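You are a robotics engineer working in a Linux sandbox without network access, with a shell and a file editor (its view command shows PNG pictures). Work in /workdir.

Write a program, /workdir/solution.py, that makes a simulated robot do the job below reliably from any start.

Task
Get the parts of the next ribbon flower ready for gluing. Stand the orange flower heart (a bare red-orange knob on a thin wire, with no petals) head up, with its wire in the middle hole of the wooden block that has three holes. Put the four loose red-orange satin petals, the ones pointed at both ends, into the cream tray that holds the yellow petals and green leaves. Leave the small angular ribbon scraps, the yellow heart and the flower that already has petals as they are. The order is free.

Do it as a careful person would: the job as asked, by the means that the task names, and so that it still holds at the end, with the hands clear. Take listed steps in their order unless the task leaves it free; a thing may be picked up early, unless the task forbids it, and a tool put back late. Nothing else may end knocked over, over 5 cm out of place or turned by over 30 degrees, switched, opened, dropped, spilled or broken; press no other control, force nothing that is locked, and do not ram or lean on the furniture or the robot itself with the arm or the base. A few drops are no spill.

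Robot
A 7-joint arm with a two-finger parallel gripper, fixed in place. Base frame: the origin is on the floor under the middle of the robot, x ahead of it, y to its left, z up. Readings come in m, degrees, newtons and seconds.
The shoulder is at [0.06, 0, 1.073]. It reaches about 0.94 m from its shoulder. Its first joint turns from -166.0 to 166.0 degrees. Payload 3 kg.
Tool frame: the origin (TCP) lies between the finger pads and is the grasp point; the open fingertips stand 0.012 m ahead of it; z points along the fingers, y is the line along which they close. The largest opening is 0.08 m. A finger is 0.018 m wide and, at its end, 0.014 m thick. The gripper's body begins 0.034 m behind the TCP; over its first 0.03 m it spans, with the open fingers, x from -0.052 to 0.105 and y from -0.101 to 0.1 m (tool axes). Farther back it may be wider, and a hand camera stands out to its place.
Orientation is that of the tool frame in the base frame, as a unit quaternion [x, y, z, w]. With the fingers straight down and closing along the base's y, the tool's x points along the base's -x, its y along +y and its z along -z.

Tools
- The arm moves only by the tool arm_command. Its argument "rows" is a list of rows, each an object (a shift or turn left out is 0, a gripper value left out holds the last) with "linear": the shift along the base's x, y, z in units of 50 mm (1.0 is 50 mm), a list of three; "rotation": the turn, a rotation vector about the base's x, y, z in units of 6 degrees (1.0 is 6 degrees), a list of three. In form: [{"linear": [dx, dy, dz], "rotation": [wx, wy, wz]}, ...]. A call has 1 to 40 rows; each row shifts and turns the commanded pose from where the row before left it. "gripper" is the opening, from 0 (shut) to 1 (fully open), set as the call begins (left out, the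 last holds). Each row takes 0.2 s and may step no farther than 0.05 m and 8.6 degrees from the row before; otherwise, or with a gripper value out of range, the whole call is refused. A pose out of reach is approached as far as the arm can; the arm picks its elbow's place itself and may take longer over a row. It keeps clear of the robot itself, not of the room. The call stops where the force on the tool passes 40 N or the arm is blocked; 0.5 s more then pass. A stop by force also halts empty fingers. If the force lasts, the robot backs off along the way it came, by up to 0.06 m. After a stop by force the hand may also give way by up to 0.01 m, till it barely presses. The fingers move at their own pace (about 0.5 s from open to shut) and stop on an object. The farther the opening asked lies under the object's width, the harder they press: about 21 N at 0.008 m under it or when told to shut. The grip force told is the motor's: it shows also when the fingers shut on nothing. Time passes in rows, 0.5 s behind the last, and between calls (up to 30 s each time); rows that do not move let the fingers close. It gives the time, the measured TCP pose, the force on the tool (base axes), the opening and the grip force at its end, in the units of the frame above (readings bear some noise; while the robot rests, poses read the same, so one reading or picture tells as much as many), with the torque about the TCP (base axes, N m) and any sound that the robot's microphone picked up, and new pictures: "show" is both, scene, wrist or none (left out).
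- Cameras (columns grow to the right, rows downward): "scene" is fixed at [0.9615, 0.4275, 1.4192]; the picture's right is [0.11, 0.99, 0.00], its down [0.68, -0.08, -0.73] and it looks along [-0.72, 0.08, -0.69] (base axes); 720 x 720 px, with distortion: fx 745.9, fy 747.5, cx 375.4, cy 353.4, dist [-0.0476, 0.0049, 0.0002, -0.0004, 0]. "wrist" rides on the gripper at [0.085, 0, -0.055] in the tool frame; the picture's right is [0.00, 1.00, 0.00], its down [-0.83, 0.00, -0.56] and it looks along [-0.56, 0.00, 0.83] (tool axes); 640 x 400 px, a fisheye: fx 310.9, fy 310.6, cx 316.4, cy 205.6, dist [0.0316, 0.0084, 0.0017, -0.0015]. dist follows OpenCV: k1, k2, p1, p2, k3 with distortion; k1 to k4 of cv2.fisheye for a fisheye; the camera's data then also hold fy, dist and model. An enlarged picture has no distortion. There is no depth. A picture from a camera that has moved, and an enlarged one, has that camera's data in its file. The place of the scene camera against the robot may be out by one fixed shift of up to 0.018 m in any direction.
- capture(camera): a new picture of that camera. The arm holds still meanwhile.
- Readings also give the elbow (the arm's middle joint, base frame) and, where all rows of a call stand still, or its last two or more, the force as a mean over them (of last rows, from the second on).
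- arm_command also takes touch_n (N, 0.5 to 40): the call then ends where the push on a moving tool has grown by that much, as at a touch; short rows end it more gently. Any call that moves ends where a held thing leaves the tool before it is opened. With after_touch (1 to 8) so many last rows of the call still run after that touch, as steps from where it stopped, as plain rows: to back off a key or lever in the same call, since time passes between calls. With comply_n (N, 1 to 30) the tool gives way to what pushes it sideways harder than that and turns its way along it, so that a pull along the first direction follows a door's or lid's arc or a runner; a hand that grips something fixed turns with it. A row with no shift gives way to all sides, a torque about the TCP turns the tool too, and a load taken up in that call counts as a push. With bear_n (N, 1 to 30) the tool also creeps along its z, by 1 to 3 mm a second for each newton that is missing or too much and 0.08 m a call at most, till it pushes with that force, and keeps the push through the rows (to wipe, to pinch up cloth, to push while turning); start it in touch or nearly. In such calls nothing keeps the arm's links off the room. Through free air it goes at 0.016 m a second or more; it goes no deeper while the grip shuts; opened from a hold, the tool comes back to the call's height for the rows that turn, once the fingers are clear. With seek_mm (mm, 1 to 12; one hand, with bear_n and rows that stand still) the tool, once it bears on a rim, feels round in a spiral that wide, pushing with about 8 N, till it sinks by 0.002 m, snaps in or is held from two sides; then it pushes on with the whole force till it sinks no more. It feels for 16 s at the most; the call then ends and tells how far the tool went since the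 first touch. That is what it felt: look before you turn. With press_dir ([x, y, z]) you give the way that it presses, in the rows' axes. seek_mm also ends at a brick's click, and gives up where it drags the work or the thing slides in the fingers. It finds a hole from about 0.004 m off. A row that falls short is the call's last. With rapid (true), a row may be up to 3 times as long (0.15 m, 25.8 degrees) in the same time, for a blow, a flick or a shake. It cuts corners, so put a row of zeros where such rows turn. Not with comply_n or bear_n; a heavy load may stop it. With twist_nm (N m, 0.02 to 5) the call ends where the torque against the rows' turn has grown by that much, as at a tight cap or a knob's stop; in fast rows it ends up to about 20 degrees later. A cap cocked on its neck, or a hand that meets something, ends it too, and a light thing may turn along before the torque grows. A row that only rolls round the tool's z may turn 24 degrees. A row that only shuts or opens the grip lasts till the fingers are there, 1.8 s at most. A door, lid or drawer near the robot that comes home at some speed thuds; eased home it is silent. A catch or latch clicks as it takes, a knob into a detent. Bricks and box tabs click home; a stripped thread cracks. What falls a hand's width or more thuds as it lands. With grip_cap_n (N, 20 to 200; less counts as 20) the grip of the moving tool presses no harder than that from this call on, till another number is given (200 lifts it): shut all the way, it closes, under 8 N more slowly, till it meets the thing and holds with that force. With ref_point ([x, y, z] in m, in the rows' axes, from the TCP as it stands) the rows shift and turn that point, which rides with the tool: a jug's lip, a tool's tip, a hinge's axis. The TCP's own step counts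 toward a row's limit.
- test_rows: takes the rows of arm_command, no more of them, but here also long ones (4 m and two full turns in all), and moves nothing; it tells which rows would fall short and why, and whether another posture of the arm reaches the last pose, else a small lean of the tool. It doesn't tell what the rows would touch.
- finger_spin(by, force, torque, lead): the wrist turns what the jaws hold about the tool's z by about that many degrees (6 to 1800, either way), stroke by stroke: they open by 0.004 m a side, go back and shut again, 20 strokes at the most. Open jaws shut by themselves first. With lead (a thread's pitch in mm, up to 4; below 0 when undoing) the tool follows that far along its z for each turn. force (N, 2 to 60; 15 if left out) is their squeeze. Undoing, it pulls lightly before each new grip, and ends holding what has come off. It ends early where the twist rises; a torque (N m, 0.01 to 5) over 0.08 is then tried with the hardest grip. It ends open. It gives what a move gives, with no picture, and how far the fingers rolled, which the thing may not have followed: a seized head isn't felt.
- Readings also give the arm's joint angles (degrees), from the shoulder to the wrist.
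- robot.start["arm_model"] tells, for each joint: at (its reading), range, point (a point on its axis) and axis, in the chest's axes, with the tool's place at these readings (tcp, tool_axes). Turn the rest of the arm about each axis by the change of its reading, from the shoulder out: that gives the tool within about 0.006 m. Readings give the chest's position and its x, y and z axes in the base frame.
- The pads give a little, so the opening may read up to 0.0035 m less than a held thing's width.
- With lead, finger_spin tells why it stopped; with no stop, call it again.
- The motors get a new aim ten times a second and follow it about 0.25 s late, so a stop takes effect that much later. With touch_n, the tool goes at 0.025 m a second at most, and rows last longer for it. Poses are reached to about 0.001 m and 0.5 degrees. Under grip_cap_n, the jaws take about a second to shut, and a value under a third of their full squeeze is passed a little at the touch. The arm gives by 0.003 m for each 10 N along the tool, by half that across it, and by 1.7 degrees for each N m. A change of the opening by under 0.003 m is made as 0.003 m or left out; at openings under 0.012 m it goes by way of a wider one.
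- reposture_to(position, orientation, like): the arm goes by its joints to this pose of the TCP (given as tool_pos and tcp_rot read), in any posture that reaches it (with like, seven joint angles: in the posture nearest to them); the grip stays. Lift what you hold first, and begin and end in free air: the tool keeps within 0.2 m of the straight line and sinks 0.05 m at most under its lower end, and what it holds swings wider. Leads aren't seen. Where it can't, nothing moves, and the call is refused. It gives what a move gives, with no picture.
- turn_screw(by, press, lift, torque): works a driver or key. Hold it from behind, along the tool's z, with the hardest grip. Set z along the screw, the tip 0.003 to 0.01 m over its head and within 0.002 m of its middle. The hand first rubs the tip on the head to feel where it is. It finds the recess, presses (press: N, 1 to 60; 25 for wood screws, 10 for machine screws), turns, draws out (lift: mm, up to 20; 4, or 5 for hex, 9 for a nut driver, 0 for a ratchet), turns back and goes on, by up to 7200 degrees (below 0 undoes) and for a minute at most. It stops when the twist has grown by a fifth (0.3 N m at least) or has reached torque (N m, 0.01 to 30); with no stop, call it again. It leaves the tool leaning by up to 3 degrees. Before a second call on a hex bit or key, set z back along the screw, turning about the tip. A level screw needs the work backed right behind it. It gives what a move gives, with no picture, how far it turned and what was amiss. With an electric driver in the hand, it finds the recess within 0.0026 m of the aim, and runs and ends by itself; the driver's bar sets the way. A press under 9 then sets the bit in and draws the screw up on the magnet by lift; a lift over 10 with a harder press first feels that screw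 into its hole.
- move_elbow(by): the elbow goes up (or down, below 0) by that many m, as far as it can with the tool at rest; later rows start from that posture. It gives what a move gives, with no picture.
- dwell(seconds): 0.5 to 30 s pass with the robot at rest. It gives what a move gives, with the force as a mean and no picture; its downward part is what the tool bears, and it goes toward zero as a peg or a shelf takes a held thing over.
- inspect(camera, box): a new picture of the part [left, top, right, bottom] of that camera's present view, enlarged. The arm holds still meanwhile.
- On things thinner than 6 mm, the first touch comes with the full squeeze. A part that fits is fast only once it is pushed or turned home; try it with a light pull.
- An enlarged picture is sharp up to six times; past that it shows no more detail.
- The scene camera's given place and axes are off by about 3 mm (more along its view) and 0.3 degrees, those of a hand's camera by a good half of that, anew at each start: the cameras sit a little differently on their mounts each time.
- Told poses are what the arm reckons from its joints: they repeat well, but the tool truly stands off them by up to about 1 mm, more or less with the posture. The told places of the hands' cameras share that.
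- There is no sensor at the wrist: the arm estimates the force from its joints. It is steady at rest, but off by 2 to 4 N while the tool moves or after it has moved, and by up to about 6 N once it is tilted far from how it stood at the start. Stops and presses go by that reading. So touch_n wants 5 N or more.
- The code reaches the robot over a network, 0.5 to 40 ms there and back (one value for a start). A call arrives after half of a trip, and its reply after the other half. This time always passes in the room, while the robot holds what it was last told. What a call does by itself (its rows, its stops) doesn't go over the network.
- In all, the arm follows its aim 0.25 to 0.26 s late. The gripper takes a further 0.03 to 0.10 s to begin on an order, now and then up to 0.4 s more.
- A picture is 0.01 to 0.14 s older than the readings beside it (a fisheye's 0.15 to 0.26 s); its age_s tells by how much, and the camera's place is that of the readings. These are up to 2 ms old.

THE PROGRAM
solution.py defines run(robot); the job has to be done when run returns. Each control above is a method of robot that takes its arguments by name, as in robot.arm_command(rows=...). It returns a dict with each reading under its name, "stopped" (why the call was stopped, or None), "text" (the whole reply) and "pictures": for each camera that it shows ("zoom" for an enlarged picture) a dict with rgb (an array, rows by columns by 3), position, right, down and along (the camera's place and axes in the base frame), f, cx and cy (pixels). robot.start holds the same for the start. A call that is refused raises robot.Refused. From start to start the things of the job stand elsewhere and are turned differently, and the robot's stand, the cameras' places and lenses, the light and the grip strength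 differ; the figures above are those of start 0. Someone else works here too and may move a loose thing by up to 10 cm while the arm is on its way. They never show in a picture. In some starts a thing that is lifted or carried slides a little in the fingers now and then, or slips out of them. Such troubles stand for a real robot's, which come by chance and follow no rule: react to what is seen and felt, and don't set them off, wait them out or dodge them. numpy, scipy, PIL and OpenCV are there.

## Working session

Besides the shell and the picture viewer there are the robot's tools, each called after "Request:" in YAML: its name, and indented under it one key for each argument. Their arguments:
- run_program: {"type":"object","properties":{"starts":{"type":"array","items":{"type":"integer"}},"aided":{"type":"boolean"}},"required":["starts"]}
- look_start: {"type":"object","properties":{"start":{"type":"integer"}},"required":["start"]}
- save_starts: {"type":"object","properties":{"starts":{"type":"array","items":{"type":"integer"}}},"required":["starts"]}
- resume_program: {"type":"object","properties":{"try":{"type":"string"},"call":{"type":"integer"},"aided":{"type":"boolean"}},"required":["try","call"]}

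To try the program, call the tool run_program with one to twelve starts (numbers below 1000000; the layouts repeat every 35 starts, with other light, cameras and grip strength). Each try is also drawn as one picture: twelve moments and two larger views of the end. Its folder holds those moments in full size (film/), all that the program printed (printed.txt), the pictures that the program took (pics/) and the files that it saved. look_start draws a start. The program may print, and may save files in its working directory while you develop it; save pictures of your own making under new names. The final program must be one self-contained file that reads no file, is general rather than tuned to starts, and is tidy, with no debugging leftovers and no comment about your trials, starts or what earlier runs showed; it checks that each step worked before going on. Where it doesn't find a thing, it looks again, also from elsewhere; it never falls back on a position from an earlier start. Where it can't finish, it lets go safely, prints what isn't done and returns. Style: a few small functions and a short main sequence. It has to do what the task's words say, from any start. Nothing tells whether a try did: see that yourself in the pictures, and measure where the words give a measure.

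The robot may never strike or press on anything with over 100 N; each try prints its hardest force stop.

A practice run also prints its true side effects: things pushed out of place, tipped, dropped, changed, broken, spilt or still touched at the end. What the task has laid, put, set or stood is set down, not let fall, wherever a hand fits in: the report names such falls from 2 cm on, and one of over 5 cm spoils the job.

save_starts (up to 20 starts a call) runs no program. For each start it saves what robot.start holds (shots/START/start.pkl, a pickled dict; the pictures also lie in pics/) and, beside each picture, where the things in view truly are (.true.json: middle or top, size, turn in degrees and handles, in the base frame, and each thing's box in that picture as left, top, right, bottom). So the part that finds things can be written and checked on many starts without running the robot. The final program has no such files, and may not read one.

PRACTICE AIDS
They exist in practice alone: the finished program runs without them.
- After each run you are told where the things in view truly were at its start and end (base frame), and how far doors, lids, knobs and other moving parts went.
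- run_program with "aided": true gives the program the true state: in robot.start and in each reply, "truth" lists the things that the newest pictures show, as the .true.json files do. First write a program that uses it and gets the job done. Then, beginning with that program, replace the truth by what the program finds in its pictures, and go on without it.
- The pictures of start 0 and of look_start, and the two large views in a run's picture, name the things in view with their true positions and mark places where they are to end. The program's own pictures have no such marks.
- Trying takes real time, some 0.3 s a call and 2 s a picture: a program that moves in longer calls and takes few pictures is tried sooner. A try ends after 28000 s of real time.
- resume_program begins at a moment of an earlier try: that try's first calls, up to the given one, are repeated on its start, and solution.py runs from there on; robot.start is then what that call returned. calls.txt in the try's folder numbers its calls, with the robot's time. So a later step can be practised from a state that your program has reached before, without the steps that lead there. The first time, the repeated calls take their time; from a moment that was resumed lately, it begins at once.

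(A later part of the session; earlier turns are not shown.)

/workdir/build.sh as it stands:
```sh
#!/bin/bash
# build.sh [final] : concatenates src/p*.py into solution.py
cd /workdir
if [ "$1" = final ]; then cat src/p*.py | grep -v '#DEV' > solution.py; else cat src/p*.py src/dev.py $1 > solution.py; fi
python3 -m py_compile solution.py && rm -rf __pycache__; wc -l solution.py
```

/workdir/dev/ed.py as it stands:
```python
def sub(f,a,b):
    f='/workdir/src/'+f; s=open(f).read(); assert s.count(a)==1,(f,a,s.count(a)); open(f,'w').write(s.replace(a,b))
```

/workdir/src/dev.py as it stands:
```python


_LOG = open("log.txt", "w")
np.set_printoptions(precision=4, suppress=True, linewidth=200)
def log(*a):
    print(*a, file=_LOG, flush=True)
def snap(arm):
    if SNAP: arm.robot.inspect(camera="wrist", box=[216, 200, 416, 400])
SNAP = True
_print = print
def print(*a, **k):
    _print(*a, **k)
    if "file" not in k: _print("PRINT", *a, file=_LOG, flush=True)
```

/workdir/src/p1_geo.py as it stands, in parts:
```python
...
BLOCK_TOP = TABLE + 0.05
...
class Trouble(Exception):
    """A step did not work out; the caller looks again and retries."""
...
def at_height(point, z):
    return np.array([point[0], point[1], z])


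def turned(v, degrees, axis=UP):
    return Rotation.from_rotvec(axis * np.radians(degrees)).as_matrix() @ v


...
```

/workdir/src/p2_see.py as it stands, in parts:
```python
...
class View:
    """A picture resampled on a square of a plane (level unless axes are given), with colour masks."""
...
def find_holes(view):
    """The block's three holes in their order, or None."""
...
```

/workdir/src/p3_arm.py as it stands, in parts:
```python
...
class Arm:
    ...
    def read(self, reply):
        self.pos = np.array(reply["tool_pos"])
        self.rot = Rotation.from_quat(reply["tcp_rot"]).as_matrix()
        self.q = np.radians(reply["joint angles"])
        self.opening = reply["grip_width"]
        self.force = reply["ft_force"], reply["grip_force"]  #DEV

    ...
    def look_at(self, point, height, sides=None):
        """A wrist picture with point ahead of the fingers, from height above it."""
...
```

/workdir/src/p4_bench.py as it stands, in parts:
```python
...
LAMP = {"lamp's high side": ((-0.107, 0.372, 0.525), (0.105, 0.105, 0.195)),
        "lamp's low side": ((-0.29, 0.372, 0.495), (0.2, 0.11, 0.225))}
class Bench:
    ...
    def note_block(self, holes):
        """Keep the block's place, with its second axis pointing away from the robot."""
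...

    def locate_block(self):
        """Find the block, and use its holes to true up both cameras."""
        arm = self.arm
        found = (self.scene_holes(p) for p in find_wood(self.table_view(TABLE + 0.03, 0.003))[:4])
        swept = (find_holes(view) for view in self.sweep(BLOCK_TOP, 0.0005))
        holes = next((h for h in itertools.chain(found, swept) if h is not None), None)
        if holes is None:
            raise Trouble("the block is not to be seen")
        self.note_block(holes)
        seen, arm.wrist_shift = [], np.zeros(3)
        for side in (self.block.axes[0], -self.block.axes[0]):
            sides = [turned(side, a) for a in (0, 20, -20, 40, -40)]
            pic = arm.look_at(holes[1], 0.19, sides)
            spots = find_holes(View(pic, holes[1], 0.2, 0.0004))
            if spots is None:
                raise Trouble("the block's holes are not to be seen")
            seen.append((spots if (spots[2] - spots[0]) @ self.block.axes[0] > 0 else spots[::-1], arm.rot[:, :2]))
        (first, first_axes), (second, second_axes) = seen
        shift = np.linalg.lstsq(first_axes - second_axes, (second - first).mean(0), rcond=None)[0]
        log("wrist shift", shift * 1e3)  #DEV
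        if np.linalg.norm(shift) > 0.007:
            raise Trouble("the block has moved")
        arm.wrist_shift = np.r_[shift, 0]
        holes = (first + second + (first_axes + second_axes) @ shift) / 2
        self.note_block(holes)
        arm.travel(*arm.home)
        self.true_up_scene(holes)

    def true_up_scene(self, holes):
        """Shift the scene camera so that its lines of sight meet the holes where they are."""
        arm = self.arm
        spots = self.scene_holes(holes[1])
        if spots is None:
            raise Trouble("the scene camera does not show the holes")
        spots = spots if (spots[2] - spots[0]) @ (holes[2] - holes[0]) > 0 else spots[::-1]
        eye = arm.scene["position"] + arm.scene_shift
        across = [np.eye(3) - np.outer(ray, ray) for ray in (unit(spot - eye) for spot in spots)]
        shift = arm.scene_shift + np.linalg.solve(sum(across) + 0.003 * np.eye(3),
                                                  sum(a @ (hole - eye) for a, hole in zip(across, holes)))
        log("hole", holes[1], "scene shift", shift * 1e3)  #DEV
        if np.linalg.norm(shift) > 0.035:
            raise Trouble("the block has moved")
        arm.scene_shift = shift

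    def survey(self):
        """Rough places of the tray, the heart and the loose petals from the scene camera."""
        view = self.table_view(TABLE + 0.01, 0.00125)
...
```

View /tmp/t.png

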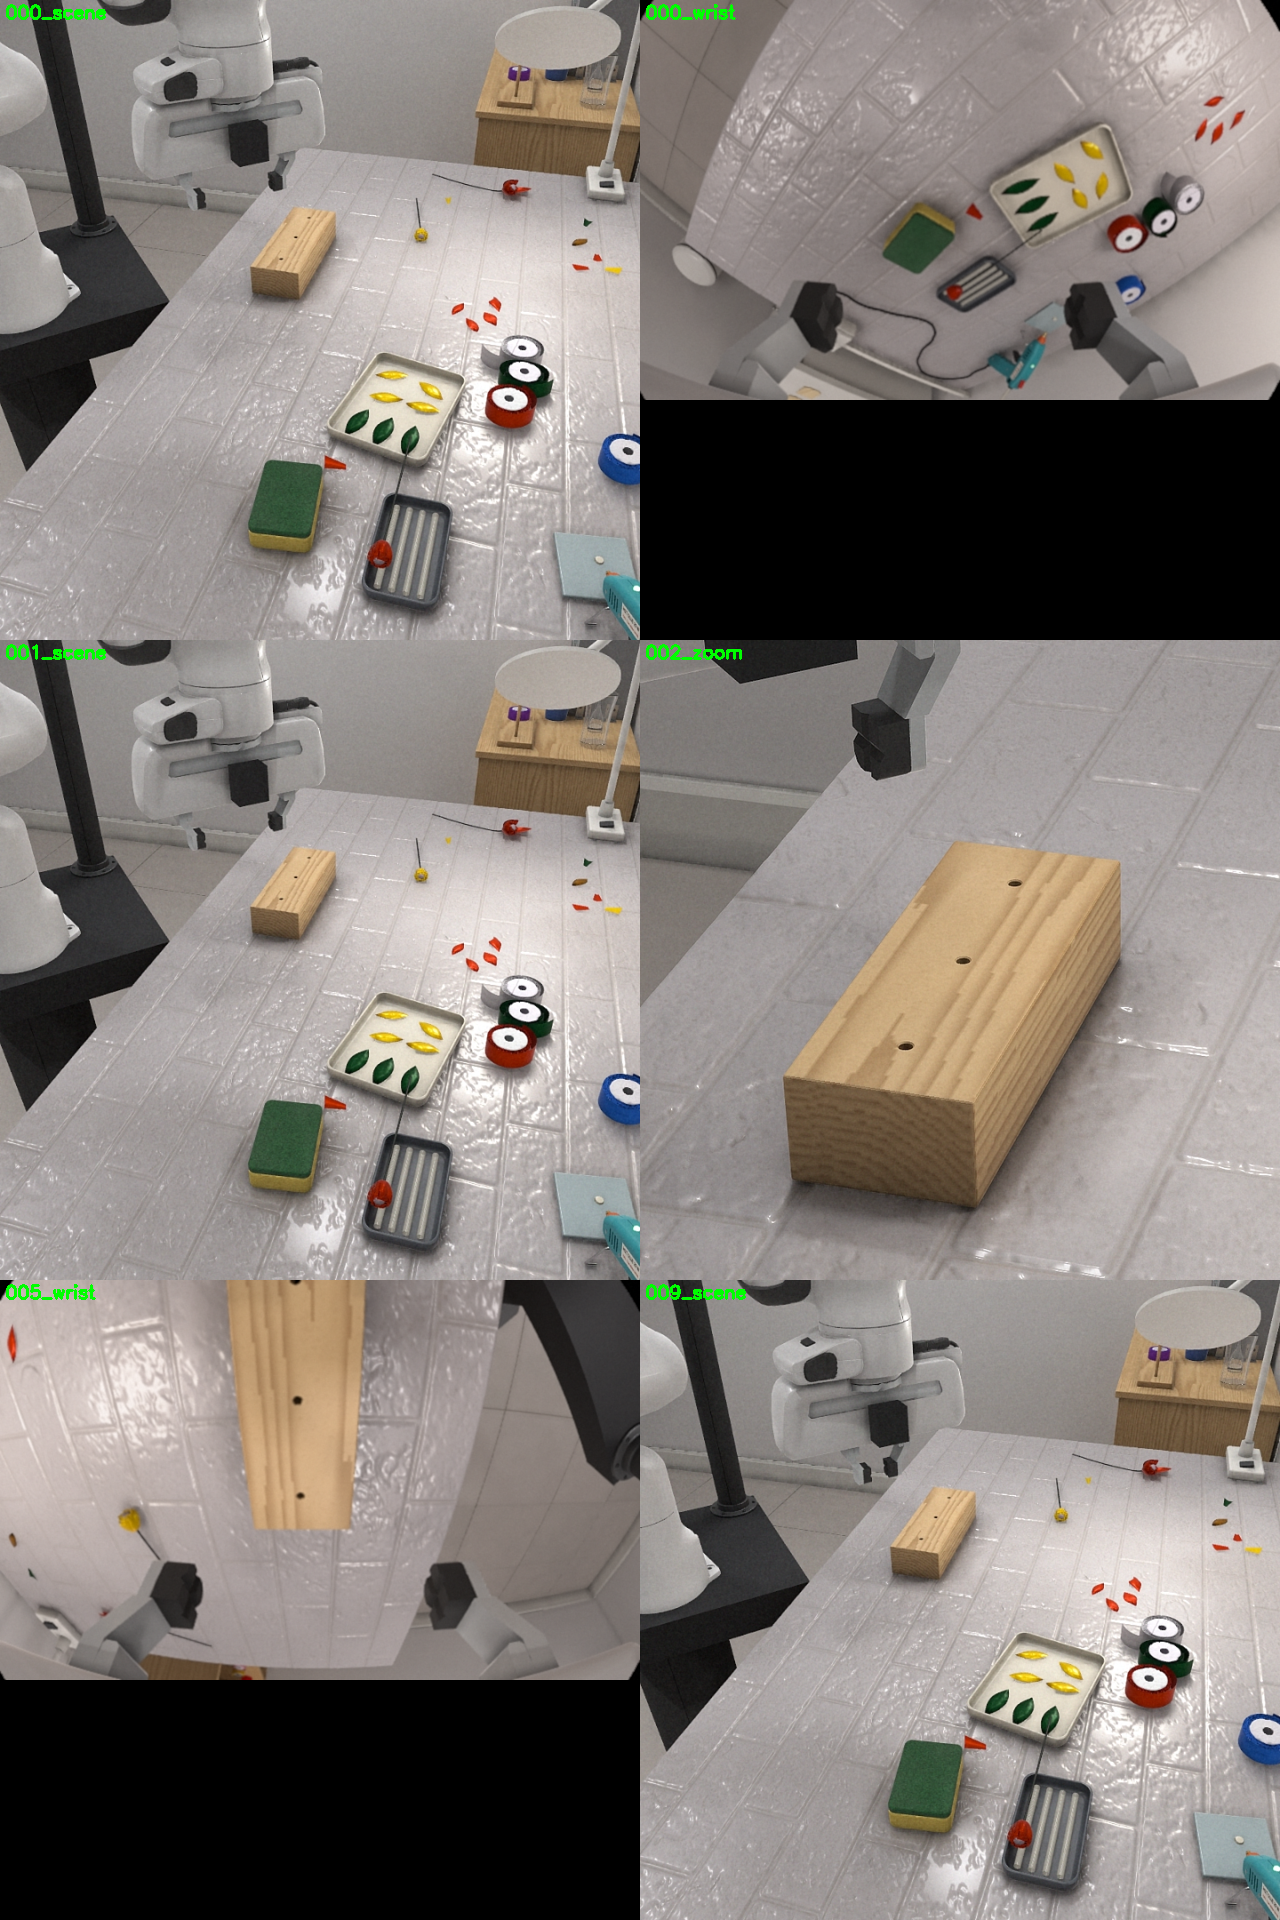

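```bash
cd /workdir && cat dev/ed.py && python3 - <<'E'
exec(open('dev/ed.py').read())
sub('p4_bench.py','''        seen, arm.wrist_shift = [], np.zeros(3)
        for side in (self.block.axes[0], -self.block.axes[0]):
            sides = [turned(side, a) for a in (0, 20, -20, 40, -40)]
            pic = arm.look_at(holes[1], 0.19, sides)
            spots = find_holes(View(pic, holes[1], 0.2, 0.0004))
            if spots is None:
                raise Trouble("the block's holes are not to be seen")
            seen.append((spots if (spots[2] - spots[0]) @ self.block.axes[0] > 0 else spots[::-1], arm.rot[:, :2]))
        (first, first_axes), (second, second_axes) = seen
''','''        arm.wrist_shift = np.zeros(3)
        (first, first_axes), (second, second_axes) = self.wrist_holes(1), self.wrist_holes(-1)
''')
sub('p4_bench.py','''    def locate_block(self):''','''    def wrist_holes(self, end):
        """The holes as the wrist camera sees them from one end of the block, and the tool's x and y."""
        hole, axis = at_height(self.block.centre, BLOCK_TOP), self.block.axes[0]
        sides = [turned(end * axis, a) for a in (0, 20, -20, 40, -40)]
        for height in (0.2, 0.27):
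            spots = find_holes(View(self.arm.look_at(hole + 0.015 * end * axis, height, sides), hole, 0.2, 0.0004))
            if spots is not None:
                self.note_block(spots)
                return spots if (spots[2] - spots[0]) @ axis > 0 else spots[::-1], self.arm.rot[:, :2]
        raise Trouble("the block's holes are not to be seen")

    def locate_block(self):''')
sub('p4_bench.py','''        arm.scene_shift = shift
''','''        arm.scene_shift = shift
        for name in LAMP:
            arm.obstacles[name].centre += (holes - spots).mean(0)
''')
E
./build.sh
```

```text
def sub(f,a,b):
    f='/workdir/src/'+f; s=open(f).read(); assert s.count(a)==1,(f,a,s.count(a)); open(f,'w').write(s.replace(a,b))
1350 solution.py
```

Request:
run_program:
  starts: [103,88,98,101,76,86]

```text
start 103: the program ran to its end; ended at 278 s after 182 calls; force stops 0; side effects: none; picture: runs/022_start103/film.png
truly, at the start (base frame, m): flower heart middle [0.701, 0.296, 0.779], turned 39.0 degrees; centre flower stand hole top [0.184, 0.438, 0.772], turned 45.0 degrees; ribbon petal middle [0.478, 0.584, 0.761], its own corners [[0.49, 0.588, 0.76], [0.472, 0.592, 0.761], [0.467, 0.581, 0.761], [0.487, 0.575, 0.761]], 100% lying open; petal tray top [0.576, 0.384, 0.764], turned 33.0 degrees; ribbon petal middle [0.453, 0.651, 0.762], its own corners [[0.442, 0.647, 0.762], [0.449, 0.642, 0.762], [0.472, 0.642, 0.76], [0.443, 0.664, 0.76]], 100% lying open; ribbon petal middle [0.434, 0.591, 0.762], its own corners [[0.425, 0.599, 0.761], [0.432, 0.582, 0.762], [0.442, 0.588, 0.761], [0.436, 0.601, 0.761]], 100% lying open; ribbon petal middle [0.48, 0.618, 0.761], its own corners [[0.489, 0.623, 0.762], [0.475, 0.628, 0.761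], [0.468, 0.614, 0.76], [0.481, 0.608, 0.76]], 100% lying open; ribbon leaf middle [0.574, 0.324, 0.766], its own corners [[0.587, 0.314, 0.764], [0.574, 0.34, 0.765], [0.561, 0.334, 0.767], [0.574, 0.307, 0.765]], 100% lying open; ribbon petal middle [0.554, 0.38, 0.766], its own corners [[0.557, 0.393, 0.765], [0.541, 0.375, 0.765], [0.55, 0.367, 0.765], [0.565, 0.381, 0.765]], 100% lying open; ribbon offcut middle [0.618, 0.267, 0.761], its own corners [[0.6, 0.263, 0.762], [0.617, 0.253, 0.762], [0.631, 0.274, 0.761], [0.624, 0.278, 0.761]], 100% lying open; ribbon leaf middle [0.603, 0.343, 0.766], its own corners [[0.617, 0.335, 0.765], [0.601, 0.36, 0.765], [0.588, 0.352, 0.765], [0.605, 0.327, 0.765]], 100% lying open; ribbon petal middle [0.52, 0.412, 0.766], its own corners [[0.522, 0.401, 0.765], [0.531, 0.419, 0.765], [0.52, 0.425, 0.765], [0.508, 0.404, 0.764]], 100% lying open; sponge middle [0.654, 0.188, 0.776]; petal tray middle [0.576, 0.384, 0.768], turned 33.0 degrees; ribbon leaf middle [0.632, 0.363, 0.766], its own corners [[0.647, 0.356, 0.765], [0.628, 0.379, 0.765], [0.617, 0.369, 0.765], [0.636, 0.347, 0.765]], 100% lying open; ribbon petal middle [0.592, 0.411, 0.766], its own corners [[0.591, 0.399, 0.766], [0.606, 0.414, 0.765], [0.597, 0.423, 0.765], [0.579, 0.407, 0.765]], 100% lying open
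truly, at the end (base frame, m): flower heart middle [0.188, 0.438, 0.864], turned 52.0 degrees; centre flower stand hole top [0.184, 0.438, 0.772], turned 45.0 degrees; ribbon petal middle [0.571, 0.357, 0.767], its own corners [[0.581, 0.351, 0.766], [0.571, 0.366, 0.765], [0.562, 0.363, 0.766], [0.573, 0.346, 0.766]], 92% lying open; petal tray top [0.577, 0.385, 0.764], turned 34.0 degrees; ribbon petal middle [0.612, 0.391, 0.766], its own corners [[0.619, 0.389, 0.773], [0.611, 0.386, 0.772], [0.591, 0.388, 0.765], [0.626, 0.4, 0.766]], 100% lying open; ribbon petal middle [0.593, 0.383, 0.767], its own corners [[0.585, 0.392, 0.769], [0.601, 0.382, 0.769], [0.596, 0.376, 0.768], [0.583, 0.384, 0.768]], 83% lying open; ribbon petal middle [0.548, 0.405, 0.768], its own corners [[0.557, 0.407, 0.766], [0.544, 0.414, 0.765], [0.536, 0.405, 0.768], [0.548, 0.398, 0.764]], 93% lying open; ribbon leaf middle [0.575, 0.324, 0.766], its own corners [[0.588, 0.314, 0.764], [0.575, 0.341, 0.765], [0.563, 0.334, 0.767], [0.576, 0.308, 0.765]], 100% lying open; ribbon petal middle [0.554, 0.381, 0.766], its own corners [[0.558, 0.394, 0.765], [0.542, 0.375, 0.765], [0.551, 0.367, 0.765], [0.565, 0.382, 0.765]], 100% lying open; ribbon offcut middle [0.618, 0.267, 0.761], its own corners [[0.6, 0.263, 0.762], [0.617, 0.253, 0.762], [0.631, 0.274, 0.761], [0.624, 0.278, 0.761]], 100% lying open; ribbon leaf middle [0.604, 0.344, 0.766], its own corners [[0.619, 0.336, 0.765], [0.602, 0.361, 0.765], [0.59, 0.352, 0.765], [0.606, 0.328, 0.765]], 100% lying open; ribbon petal middle [0.52, 0.412, 0.766], its own corners [[0.522, 0.401, 0.765], [0.531, 0.42, 0.765], [0.52, 0.425, 0.765], [0.508, 0.404, 0.764]], 100% lying open; sponge middle [0.654, 0.188, 0.776]; petal tray middle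 [0.577, 0.385, 0.768], turned 34.0 degrees; ribbon leaf middle [0.633, 0.364, 0.766], its own corners [[0.648, 0.357, 0.765], [0.629, 0.38, 0.765], [0.618, 0.37, 0.765], [0.638, 0.348, 0.765]], 100% lying open; ribbon petal middle [0.593, 0.411, 0.766], its own corners [[0.592, 0.4, 0.766], [0.606, 0.415, 0.766], [0.598, 0.424, 0.764], [0.58, 0.408, 0.764]], 100% lying open
truly, parts that move: lamp head turns from 0 (shut) to 55 (open) degrees: 0 at the start, 0 to 0 on the way, 0 at the end

start 88: the program ran to its end; ended at 1254 s after 675 calls; force stops 0; side effects: none; picture: runs/022_start88/film.png
truly, at the start (base frame, m): flower heart middle [0.613, 0.413, 0.775], turned 69.0 degrees; centre flower stand hole top [0.184, 0.438, 0.772], turned 45.0 degrees; ribbon petal middle [0.478, 0.583, 0.761], its own corners [[0.49, 0.587, 0.76], [0.473, 0.592, 0.761], [0.467, 0.581, 0.761], [0.487, 0.575, 0.761]], 100% lying open; petal tray top [0.47, 0.467, 0.764], turned 48.0 degrees; ribbon petal middle [0.453, 0.651, 0.762], its own corners [[0.443, 0.647, 0.762], [0.449, 0.642, 0.762], [0.473, 0.642, 0.76], [0.443, 0.664, 0.76]], 100% lying open; ribbon petal middle [0.434, 0.591, 0.762], its own corners [[0.425, 0.599, 0.761], [0.432, 0.582, 0.762], [0.443, 0.588, 0.761], [0.437, 0.601, 0.761]], 100% lying open; ribbon petal middle [0.48, 0.617, 0.761], its own corners [[0.489, 0.623, 0.762], [0.475, 0.628, 0.761], [0.468, 0.613, 0.76], [0.482, 0.608, 0.76]], 100% lying open; ribbon petal middle [0.408, 0.479, 0.766], its own corners [[0.413, 0.469, 0.765], [0.417, 0.489, 0.765], [0.405, 0.492, 0.765], [0.399, 0.469, 0.764]], 100% lying open; ribbon petal middle [0.449, 0.457, 0.766], its own corners [[0.448, 0.471, 0.765],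 [0.438, 0.449, 0.765], [0.449, 0.443, 0.765], [0.459, 0.461, 0.765]], 100% lying open; ribbon leaf middle [0.483, 0.408, 0.766], its own corners [[0.497, 0.401, 0.764], [0.479, 0.424, 0.765], [0.468, 0.414, 0.767], [0.487, 0.392, 0.765]], 100% lying open; petal tray middle [0.47, 0.467, 0.768], turned 48.0 degrees; ribbon leaf middle [0.506, 0.434, 0.766], its own corners [[0.522, 0.429, 0.765], [0.5, 0.45, 0.765], [0.49, 0.438, 0.765], [0.512, 0.418, 0.765]], 100% lying open; ribbon petal middle [0.479, 0.496, 0.766], its own corners [[0.481, 0.485, 0.766], [0.491, 0.502, 0.766], [0.48, 0.51, 0.764], [0.467, 0.49, 0.764]], 100% lying open; ribbon petal middle [0.451, 0.518, 0.766], its own corners [[0.456, 0.528, 0.766], [0.437, 0.52, 0.765], [0.442, 0.508, 0.765], [0.465, 0.517, 0.764]], 100% lying open; ribbon leaf middle [0.529, 0.46, 0.766], its own corners [[0.545, 0.457, 0.765], [0.521, 0.474, 0.765], [0.513, 0.463, 0.765], [0.537, 0.446, 0.765]], 100% lying open; flower stand middle [0.184, 0.438, 0.785], turned 45.0 degrees
truly, at the end (base frame, m): flower heart middle [0.191, 0.44, 0.864], turned -135.0 degrees; centre flower stand hole top [0.184, 0.438, 0.772], turned 45.0 degrees; ribbon petal middle [0.461, 0.437, 0.767], its own corners [[0.473, 0.435, 0.766], [0.458, 0.445, 0.765], [0.45, 0.439, 0.766], [0.467, 0.427, 0.766]], 93% lying open; petal tray top [0.469, 0.466, 0.764], turned 47.0 degrees; ribbon petal middle [0.424, 0.459, 0.768], its own corners [[0.42, 0.45, 0.765], [0.427, 0.452, 0.765], [0.443, 0.468, 0.767], [0.407, 0.457, 0.768]], 100% lying open; ribbon petal middle [0.484, 0.463, 0.768], its own corners [[0.474, 0.469, 0.765], [0.487, 0.455, 0.765], [0.491, 0.461, 0.765], [0.481, 0.472, 0.765]], 81% lying open; ribbon petal middle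 [0.43, 0.491, 0.768], its own corners [[0.438, 0.496, 0.766], [0.424, 0.5, 0.765], [0.419, 0.488, 0.767], [0.432, 0.484, 0.764]], 89% lying open; ribbon petal middle [0.447, 0.455, 0.766], its own corners [[0.447, 0.469, 0.765], [0.436, 0.448, 0.765], [0.447, 0.441, 0.765], [0.457, 0.459, 0.765]], 100% lying open; ribbon petal middle [0.407, 0.48, 0.766], its own corners [[0.412, 0.47, 0.765], [0.417, 0.49, 0.765], [0.405, 0.493, 0.765], [0.398, 0.47, 0.764]], 100% lying open; ribbon leaf middle [0.48, 0.405, 0.766], its own corners [[0.494, 0.397, 0.764], [0.477, 0.422, 0.765], [0.465, 0.413, 0.767], [0.483, 0.389, 0.765]], 100% lying open; petal tray middle [0.469, 0.466, 0.768], turned 47.0 degrees; ribbon leaf middle [0.504, 0.432, 0.766], its own corners [[0.52, 0.427, 0.765], [0.499, 0.448, 0.765], [0.488, 0.437, 0.765], [0.51, 0.416, 0.765]], 100% lying open; ribbon petal middle [0.478, 0.494, 0.766], its own corners [[0.48, 0.483, 0.766], [0.491, 0.501, 0.765], [0.48, 0.508, 0.765], [0.466, 0.488, 0.765]], 100% lying open; ribbon petal middle [0.451, 0.517, 0.766], its own corners [[0.456, 0.527, 0.766], [0.437, 0.519, 0.765], [0.442, 0.507, 0.765], [0.465, 0.515, 0.764]], 100% lying open; ribbon leaf middle [0.528, 0.457, 0.766], its own corners [[0.543, 0.453, 0.765], [0.521, 0.472, 0.765], [0.512, 0.461, 0.765], [0.535, 0.442, 0.765]], 100% lying open; flower stand middle [0.184, 0.438, 0.785], turned 45.0 degrees
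Looking again: the wire or the hole is not to be seen
Looking again: the wire or the hole is not to be seen
Looking again: the wire or the hole is not to be seen
Looking again: the wire or the hole is not to be seen
Looking again: the wire or the hole is not to be seen
Looking again: the wire or the hole is not to be seen
Looking again: the wire or the hole is not to be seen
Looking again: the wire or the hole is not to be seen
Looking again: the wire or the hole is not to be seen
Looking again: the wire or the hole is not to be seen
Looking again: the wire or the hole is not to be seen
Looking again: the wire or the hole is not to be seen
Looking again: the wire or the hole is not to be seen

start 98: the program ran to its end; ended at 454 s after 278 calls; force stops 0; side effects: none; picture: runs/022_start98/film.png
truly, at the start (base frame, m): flower heart middle [0.639, 0.438, 0.775], turned 63.0 degrees; centre flower stand hole top [0.219, 0.474, 0.772], turned 45.0 degrees; ribbon petal middle [0.513, 0.619, 0.761], its own corners [[0.525, 0.623, 0.76], [0.508, 0.627, 0.761], [0.502, 0.616, 0.761], [0.522, 0.611, 0.761]], 100% lying open; petal tray top [0.502, 0.505, 0.764], turned 43.0 degrees; ribbon petal middle [0.489, 0.686, 0.762], its own corners [[0.478, 0.682, 0.762], [0.484, 0.678, 0.762], [0.508, 0.677, 0.76], [0.478, 0.699, 0.76]], 100% lying open; ribbon petal middle [0.47, 0.627, 0.762], its own corners [[0.46, 0.635, 0.761], [0.468, 0.617, 0.762], [0.478, 0.623, 0.761], [0.472, 0.637, 0.761]], 100% lying open; ribbon petal middle [0.515, 0.653, 0.761], its own corners [[0.524, 0.658, 0.762], [0.51, 0.664, 0.761], [0.504, 0.649, 0.76], [0.517, 0.643, 0.76]], 100% lying open; ribbon leaf middle [0.509, 0.445, 0.766], its own corners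 [[0.523, 0.437, 0.764], [0.507, 0.461, 0.765], [0.495, 0.453, 0.767], [0.512, 0.429, 0.765]], 100% lying open; ribbon offcut middle [0.654, 0.303, 0.761], its own corners [[0.635, 0.299, 0.762], [0.653, 0.289, 0.762], [0.666, 0.31, 0.761], [0.659, 0.314, 0.761]], 100% lying open; sponge middle [0.689, 0.223, 0.776]; ribbon leaf middle [0.535, 0.469, 0.766], its own corners [[0.55, 0.463, 0.765], [0.531, 0.485, 0.765], [0.519, 0.475, 0.765], [0.539, 0.453, 0.765]], 100% lying open; ribbon petal middle [0.48, 0.497, 0.766], its own corners [[0.481, 0.511, 0.765], [0.469, 0.491, 0.765], [0.479, 0.484, 0.765], [0.491, 0.501, 0.765]], 100% lying open; petal tray middle [0.502, 0.505, 0.768], turned 43.0 degrees; ribbon petal middle [0.442, 0.523, 0.766], its own corners [[0.445, 0.513, 0.765], [0.452, 0.533, 0.765], [0.44, 0.537, 0.765], [0.432, 0.514, 0.764]], 100% lying open; ribbon leaf middle [0.561, 0.493, 0.766], its own corners [[0.576, 0.488, 0.765], [0.554, 0.508, 0.765], [0.545, 0.497, 0.765], [0.567, 0.478, 0.765]], 100% lying open; flower stand middle [0.219, 0.474, 0.785], turned 45.0 degrees
truly, at the end (base frame, m): flower heart middle [0.221, 0.47, 0.864], turned 137.0 degrees; centre flower stand hole top [0.219, 0.474, 0.772], turned 45.0 degrees; ribbon petal middle [0.494, 0.491, 0.768], its own corners [[0.501, 0.48, 0.768], [0.499, 0.498, 0.764], [0.489, 0.501, 0.77], [0.491, 0.482, 0.764]], 89% lying open; petal tray top [0.502, 0.505, 0.764], turned 42.0 degrees; ribbon petal middle [0.526, 0.503, 0.768], its own corners [[0.516, 0.506, 0.765], [0.52, 0.499, 0.764], [0.538, 0.486, 0.767], [0.522, 0.519, 0.769]], 98% lying open; ribbon petal middle [0.473, 0.532, 0.768], its own corners [[0.476, 0.541, 0.766], [0.463, 0.534, 0.765], [0.467, 0.522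, 0.768], [0.48, 0.529, 0.764]], 92% lying open; ribbon leaf middle [0.509, 0.445, 0.766], its own corners [[0.523, 0.437, 0.764], [0.507, 0.461, 0.765], [0.495, 0.453, 0.767], [0.512, 0.429, 0.765]], 100% lying open; ribbon offcut middle [0.654, 0.303, 0.761], its own corners [[0.635, 0.299, 0.762], [0.653, 0.289, 0.762], [0.666, 0.31, 0.761], [0.659, 0.314, 0.761]], 100% lying open; sponge middle [0.689, 0.223, 0.776]; ribbon leaf middle [0.535, 0.469, 0.766], its own corners [[0.55, 0.463, 0.765], [0.531, 0.485, 0.765], [0.519, 0.475, 0.765], [0.539, 0.453, 0.765]], 100% lying open; ribbon petal middle [0.482, 0.496, 0.766], its own corners [[0.483, 0.509, 0.765], [0.47, 0.489, 0.765], [0.481, 0.482, 0.765], [0.492, 0.499, 0.765]], 100% lying open; petal tray middle [0.502, 0.505, 0.768], turned 42.0 degrees; ribbon petal middle [0.442, 0.523, 0.766], its own corners [[0.445, 0.513, 0.765], [0.452, 0.533, 0.765], [0.44, 0.537, 0.765], [0.431, 0.514, 0.764]], 100% lying open; ribbon leaf middle [0.561, 0.495, 0.766], its own corners [[0.576, 0.489, 0.765], [0.556, 0.51, 0.765], [0.546, 0.5, 0.765], [0.567, 0.479, 0.765]], 100% lying open; flower stand middle [0.219, 0.474, 0.785], turned 45.0 degrees; ribbon petal middle [0.515, 0.536, 0.766], its own corners [[0.515, 0.524, 0.766], [0.528, 0.54, 0.766], [0.519, 0.549, 0.765], [0.502, 0.531, 0.765]], 100% lying open
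truly, parts that move: glue gun switch turns from -12 (shut) to 12 (open) degrees: 12 at the start, 12 to 12 on the way, 12 at the end; lamp head turns from 0 (shut) to 55 (open) degrees: 0 at the start, 0 to 0 on the way, 0 at the end
Looking again: no loose petal is to be seen
Looking again: no loose petal is to be seen
Looking again: no loose petal is to be seen
Looking again: no loose petal is to be seen
Not done: only 3 of the 4 petals lie in the tray.

start 101: the program ran to its end; ended at 249 s after 168 calls; force stops 0; side effects: none; picture: runs/022_start101/film.png
truly, at the start (base frame, m): flower heart middle [0.639, 0.383, 0.775], turned 58.0 degrees; centre flower stand hole top [0.29, 0.403, 0.772], turned 45.0 degrees; ribbon petal middle [0.584, 0.548, 0.761], its own corners [[0.596, 0.552, 0.76], [0.579, 0.556, 0.761], [0.573, 0.546, 0.761], [0.593, 0.54, 0.761]], 100% lying open; petal tray top [0.508, 0.462, 0.764], turned 38.0 degrees; ribbon petal middle [0.56, 0.615, 0.762], its own corners [[0.549, 0.611, 0.762], [0.555, 0.607, 0.762], [0.579, 0.606, 0.76], [0.549, 0.628, 0.76]], 100% lying open; ribbon petal middle [0.54, 0.556, 0.762], its own corners [[0.531, 0.564, 0.761], [0.538, 0.546, 0.762], [0.549, 0.552, 0.761], [0.543, 0.566, 0.761]], 100% lying open; ribbon petal middle [0.586, 0.582, 0.761], its own corners [[0.595, 0.588, 0.762], [0.581, 0.593, 0.761], [0.575, 0.578, 0.76], [0.588, 0.573, 0.76]], 100% lying open; ribbon leaf middle [0.51, 0.402, 0.766], its own corners [[0.523, 0.393, 0.764], [0.509, 0.419, 0.765], [0.496, 0.411, 0.767], [0.511, 0.386, 0.765]], 100% lying open; ribbon leaf middle [0.537, 0.424, 0.766], its own corners [[0.552, 0.416, 0.765], [0.535, 0.44, 0.765], [0.522, 0.431, 0.765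], [0.54, 0.407, 0.765]], 100% lying open; ribbon petal middle [0.486, 0.457, 0.766], its own corners [[0.488, 0.47, 0.765], [0.474, 0.451, 0.765], [0.483, 0.443, 0.765], [0.496, 0.459, 0.765]], 100% lying open; ribbon leaf middle [0.565, 0.445, 0.766], its own corners [[0.58, 0.439, 0.765], [0.56, 0.461, 0.765], [0.55, 0.45, 0.765], [0.57, 0.43, 0.765]], 100% lying open; petal tray middle [0.508, 0.462, 0.768], turned 38.0 degrees; flower stand middle [0.29, 0.403, 0.785], turned 45.0 degrees; ribbon petal middle [0.449, 0.486, 0.766], its own corners [[0.452, 0.475, 0.765], [0.461, 0.494, 0.765], [0.449, 0.499, 0.765], [0.438, 0.478, 0.764]], 100% lying open; ribbon petal middle [0.522, 0.49, 0.766], its own corners [[0.522, 0.478, 0.766], [0.535, 0.494, 0.766], [0.526, 0.503, 0.764], [0.509, 0.485, 0.764]], 100% lying open; ribbon offcut middle [0.724, 0.232, 0.761], its own corners [[0.706, 0.228, 0.762], [0.724, 0.218, 0.762], [0.737, 0.239, 0.761], [0.73, 0.243, 0.761]], 100% lying open
truly, at the end (base frame, m): flower heart middle [0.293, 0.397, 0.864], turned 151.0 degrees; centre flower stand hole top [0.29, 0.403, 0.772], turned 45.0 degrees; ribbon petal middle [0.497, 0.436, 0.768], its own corners [[0.509, 0.437, 0.766], [0.492, 0.443, 0.765], [0.486, 0.436, 0.766], [0.505, 0.428, 0.766]], 89% lying open; petal tray top [0.508, 0.462, 0.764], turned 37.0 degrees; ribbon petal middle [0.524, 0.455, 0.768], its own corners [[0.515, 0.458, 0.765], [0.519, 0.451, 0.765], [0.537, 0.439, 0.767], [0.519, 0.471, 0.768]], 98% lying open; ribbon petal middle [0.465, 0.464, 0.767], its own corners [[0.476, 0.468, 0.766], [0.457, 0.467, 0.765], [0.458, 0.46, 0.766], [0.473, 0.461, 0.765]], 82% lying open; ribbon petal middle [0.484, 0.501, 0.768], its own corners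 [[0.49, 0.508, 0.767], [0.475, 0.507, 0.765], [0.474, 0.494, 0.767], [0.488, 0.495, 0.765]], 91% lying open; ribbon leaf middle [0.51, 0.402, 0.766], its own corners [[0.523, 0.393, 0.764], [0.509, 0.419, 0.765], [0.496, 0.411, 0.767], [0.511, 0.386, 0.765]], 100% lying open; ribbon leaf middle [0.537, 0.424, 0.766], its own corners [[0.552, 0.416, 0.765], [0.535, 0.44, 0.765], [0.522, 0.431, 0.765], [0.54, 0.407, 0.765]], 100% lying open; ribbon petal middle [0.485, 0.457, 0.766], its own corners [[0.488, 0.47, 0.765], [0.474, 0.451, 0.765], [0.483, 0.443, 0.765], [0.496, 0.459, 0.765]], 100% lying open; ribbon leaf middle [0.565, 0.445, 0.766], its own corners [[0.58, 0.439, 0.765], [0.56, 0.461, 0.765], [0.55, 0.45, 0.765], [0.57, 0.43, 0.765]], 100% lying open; petal tray middle [0.508, 0.462, 0.768], turned 37.0 degrees; flower stand middle [0.29, 0.403, 0.785], turned 45.0 degrees; ribbon petal middle [0.449, 0.486, 0.766], its own corners [[0.452, 0.475, 0.765], [0.461, 0.494, 0.765], [0.449, 0.499, 0.765], [0.438, 0.478, 0.764]], 100% lying open; ribbon petal middle [0.522, 0.49, 0.766], its own corners [[0.522, 0.478, 0.766], [0.535, 0.494, 0.766], [0.526, 0.503, 0.764], [0.509, 0.485, 0.764]], 100% lying open; ribbon offcut middle [0.724, 0.232, 0.761], its own corners [[0.706, 0.228, 0.762], [0.724, 0.218, 0.762], [0.737, 0.239, 0.761], [0.73, 0.243, 0.761]], 100% lying open

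start 76: the program ran to its end; ended at 361 s after 210 calls; force stops 0; side effects: none; picture: runs/022_start76/film.png
truly, at the start (base frame, m): flower heart middle [0.516, 0.551, 0.775], turned -126.0 degrees; centre flower stand hole top [0.255, 0.509, 0.772], turned 45.0 degrees; ribbon petal middle [0.549, 0.654, 0.761], its own corners [[0.561, 0.658, 0.76], [0.543, 0.662, 0.761], [0.538, 0.652, 0.761], [0.557, 0.646, 0.761]], 100% lying open; petal tray top [0.641, 0.462, 0.764], turned -147.0 degrees; ribbon petal middle [0.524, 0.721, 0.762], its own corners [[0.513, 0.717, 0.762], [0.52, 0.713, 0.762], [0.543, 0.712, 0.76], [0.514, 0.734, 0.76]], 100% lying open; ribbon petal middle [0.505, 0.662, 0.762], its own corners [[0.496, 0.67, 0.761], [0.503, 0.652, 0.762], [0.513, 0.658, 0.761], [0.507, 0.672, 0.761]], 100% lying open; ribbon petal middle [0.551, 0.688, 0.761], its own corners [[0.56, 0.694, 0.762], [0.546, 0.699, 0.761], [0.539, 0.684, 0.76], [0.552, 0.679, 0.76]], 100% lying open; flower stand middle [0.255, 0.509, 0.785], turned 45.0 degrees
truly, at the end (base frame, m): flower heart middle [0.248, 0.509, 0.864], turned 12.0 degrees; centre flower stand hole top [0.255, 0.509, 0.772], turned 45.0 degrees; ribbon petal middle [0.672, 0.436, 0.767], its own corners [[0.684, 0.434, 0.766], [0.669, 0.444, 0.766], [0.662, 0.438, 0.766], [0.678, 0.426, 0.766]], 94% lying open; petal tray top [0.641, 0.462, 0.764], turned -147.0 degrees; ribbon petal middle [0.607, 0.458, 0.769], its own corners [[0.615, 0.463, 0.765], [0.607, 0.465, 0.765], [0.585, 0.461, 0.768], [0.621, 0.449, 0.769]], 95% lying open; ribbon petal middle [0.628, 0.467, 0.767], its own corners [[0.62, 0.476, 0.765], [0.627, 0.458, 0.765], [0.634, 0.462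, 0.766], [0.628, 0.476, 0.765]], 85% lying open; ribbon petal middle [0.648, 0.486, 0.769], its own corners [[0.657, 0.484, 0.766], [0.647, 0.495, 0.765], [0.637, 0.49, 0.769], [0.645, 0.48, 0.764]], 85% lying open; flower stand middle [0.255, 0.509, 0.785], turned 45.0 degrees
truly, parts that move: lamp head turns from 0 (shut) to 55 (open) degrees: 0 at the start, 0 to 0 on the way, 0 at the end

start 86: the program ran to its end; ended at 408 s after 228 calls; force stops 0; side effects: none; picture: runs/022_start86/film.png
truly, at the start (base frame, m): flower heart middle [0.319, 0.59, 0.775], turned -113.0 degrees; centre flower stand hole top [0.254, 0.509, 0.772], turned 45.0 degrees; ribbon petal middle [0.549, 0.654, 0.761], its own corners [[0.56, 0.658, 0.76], [0.543, 0.663, 0.761], [0.538, 0.652, 0.761], [0.557, 0.646, 0.761]], 100% lying open; petal tray top [0.46, 0.531, 0.764], turned -134.0 degrees; ribbon petal middle [0.524, 0.722, 0.762], its own corners [[0.513, 0.718, 0.762], [0.52, 0.713, 0.762], [0.543, 0.712, 0.76], [0.513, 0.735, 0.76]], 100% lying open; ribbon petal middle [0.505, 0.662, 0.762], its own corners [[0.496, 0.67, 0.761], [0.503, 0.653, 0.762], [0.513, 0.659, 0.761], [0.507, 0.672, 0.761]], 100% lying open; ribbon petal middle [0.551, 0.688, 0.761], its own corners [[0.559, 0.694, 0.762], [0.545, 0.699, 0.761], [0.539, 0.684, 0.76], [0.552, 0.679, 0.76]], 100% lying open; ribbon petal middle [0.477, 0.479, 0.766], its own corners [[0.472, 0.469, 0.766], [0.491, 0.477, 0.765], [0.486, 0.489, 0.765], [0.463, 0.481, 0.764]], 100% lying open; ribbon petal middle [0.45, 0.502, 0.766], its own corners [[0.449, 0.513, 0.766], [0.438, 0.496, 0.766], [0.448, 0.488, 0.764], [0.462, 0.508, 0.764]], 100% lying open; ribbon offcut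 middle [0.689, 0.338, 0.761], its own corners [[0.671, 0.334, 0.762], [0.688, 0.324, 0.762], [0.702, 0.345, 0.761], [0.695, 0.349, 0.761]], 100% lying open; ribbon petal middle [0.521, 0.517, 0.766], its own corners [[0.517, 0.527, 0.765], [0.511, 0.507, 0.765], [0.523, 0.504, 0.765], [0.531, 0.526, 0.764]], 100% lying open; petal tray middle [0.46, 0.531, 0.768], turned -134.0 degrees; ribbon leaf middle [0.401, 0.54, 0.766], its own corners [[0.385, 0.543, 0.765], [0.408, 0.525, 0.765], [0.416, 0.537, 0.765], [0.393, 0.554, 0.765]], 100% lying open; flower stand middle [0.254, 0.509, 0.785], turned 45.0 degrees; sponge middle [0.725, 0.258, 0.776]; ribbon petal middle [0.481, 0.54, 0.766], its own corners [[0.481, 0.526, 0.765], [0.492, 0.548, 0.765], [0.481, 0.554, 0.765], [0.471, 0.536, 0.765]], 100% lying open
truly, at the end (base frame, m): flower heart middle [0.248, 0.513, 0.864], turned 121.0 degrees; centre flower stand hole top [0.254, 0.509, 0.772], turned 45.0 degrees; ribbon petal middle [0.495, 0.513, 0.768], its own corners [[0.506, 0.516, 0.766], [0.488, 0.519, 0.765], [0.484, 0.511, 0.766], [0.504, 0.508, 0.766]], 92% lying open; petal tray top [0.46, 0.531, 0.764], turned -134.0 degrees; ribbon petal middle [0.429, 0.518, 0.768], its own corners [[0.435, 0.527, 0.765], [0.427, 0.525, 0.765], [0.409, 0.51, 0.767], [0.446, 0.517, 0.77]], 97% lying open; ribbon petal middle [0.446, 0.536, 0.767], its own corners [[0.435, 0.541, 0.765], [0.45, 0.528, 0.765], [0.454, 0.535, 0.766], [0.443, 0.545, 0.765]], 78% lying open; ribbon petal middle [0.467, 0.558, 0.768], its own corners [[0.475, 0.563, 0.766], [0.461, 0.567, 0.765], [0.456, 0.555, 0.767], [0.469, 0.551, 0.764]], 91% lying open; ribbon petal middle [0.477, 0.479, 0.766], its own corners [[0.472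, 0.469, 0.766], [0.491, 0.477, 0.765], [0.486, 0.489, 0.765], [0.463, 0.481, 0.764]], 100% lying open; ribbon petal middle [0.45, 0.502, 0.766], its own corners [[0.449, 0.513, 0.766], [0.438, 0.496, 0.766], [0.448, 0.488, 0.764], [0.462, 0.508, 0.764]], 100% lying open; ribbon petal middle [0.521, 0.517, 0.766], its own corners [[0.517, 0.527, 0.765], [0.511, 0.507, 0.765], [0.523, 0.504, 0.765], [0.531, 0.526, 0.764]], 100% lying open; ribbon offcut middle [0.689, 0.338, 0.761], its own corners [[0.671, 0.334, 0.762], [0.688, 0.324, 0.762], [0.702, 0.345, 0.761], [0.695, 0.349, 0.761]], 100% lying open; petal tray middle [0.46, 0.531, 0.768], turned -134.0 degrees; ribbon leaf middle [0.401, 0.54, 0.766], its own corners [[0.385, 0.543, 0.765], [0.408, 0.525, 0.765], [0.416, 0.537, 0.765], [0.393, 0.554, 0.765]], 100% lying open; flower stand middle [0.254, 0.509, 0.785], turned 45.0 degrees; ribbon petal middle [0.481, 0.54, 0.766], its own corners [[0.481, 0.526, 0.765], [0.492, 0.548, 0.765], [0.481, 0.554, 0.765], [0.471, 0.536, 0.765]], 100% lying open; sponge middle [0.725, 0.258, 0.776]
```

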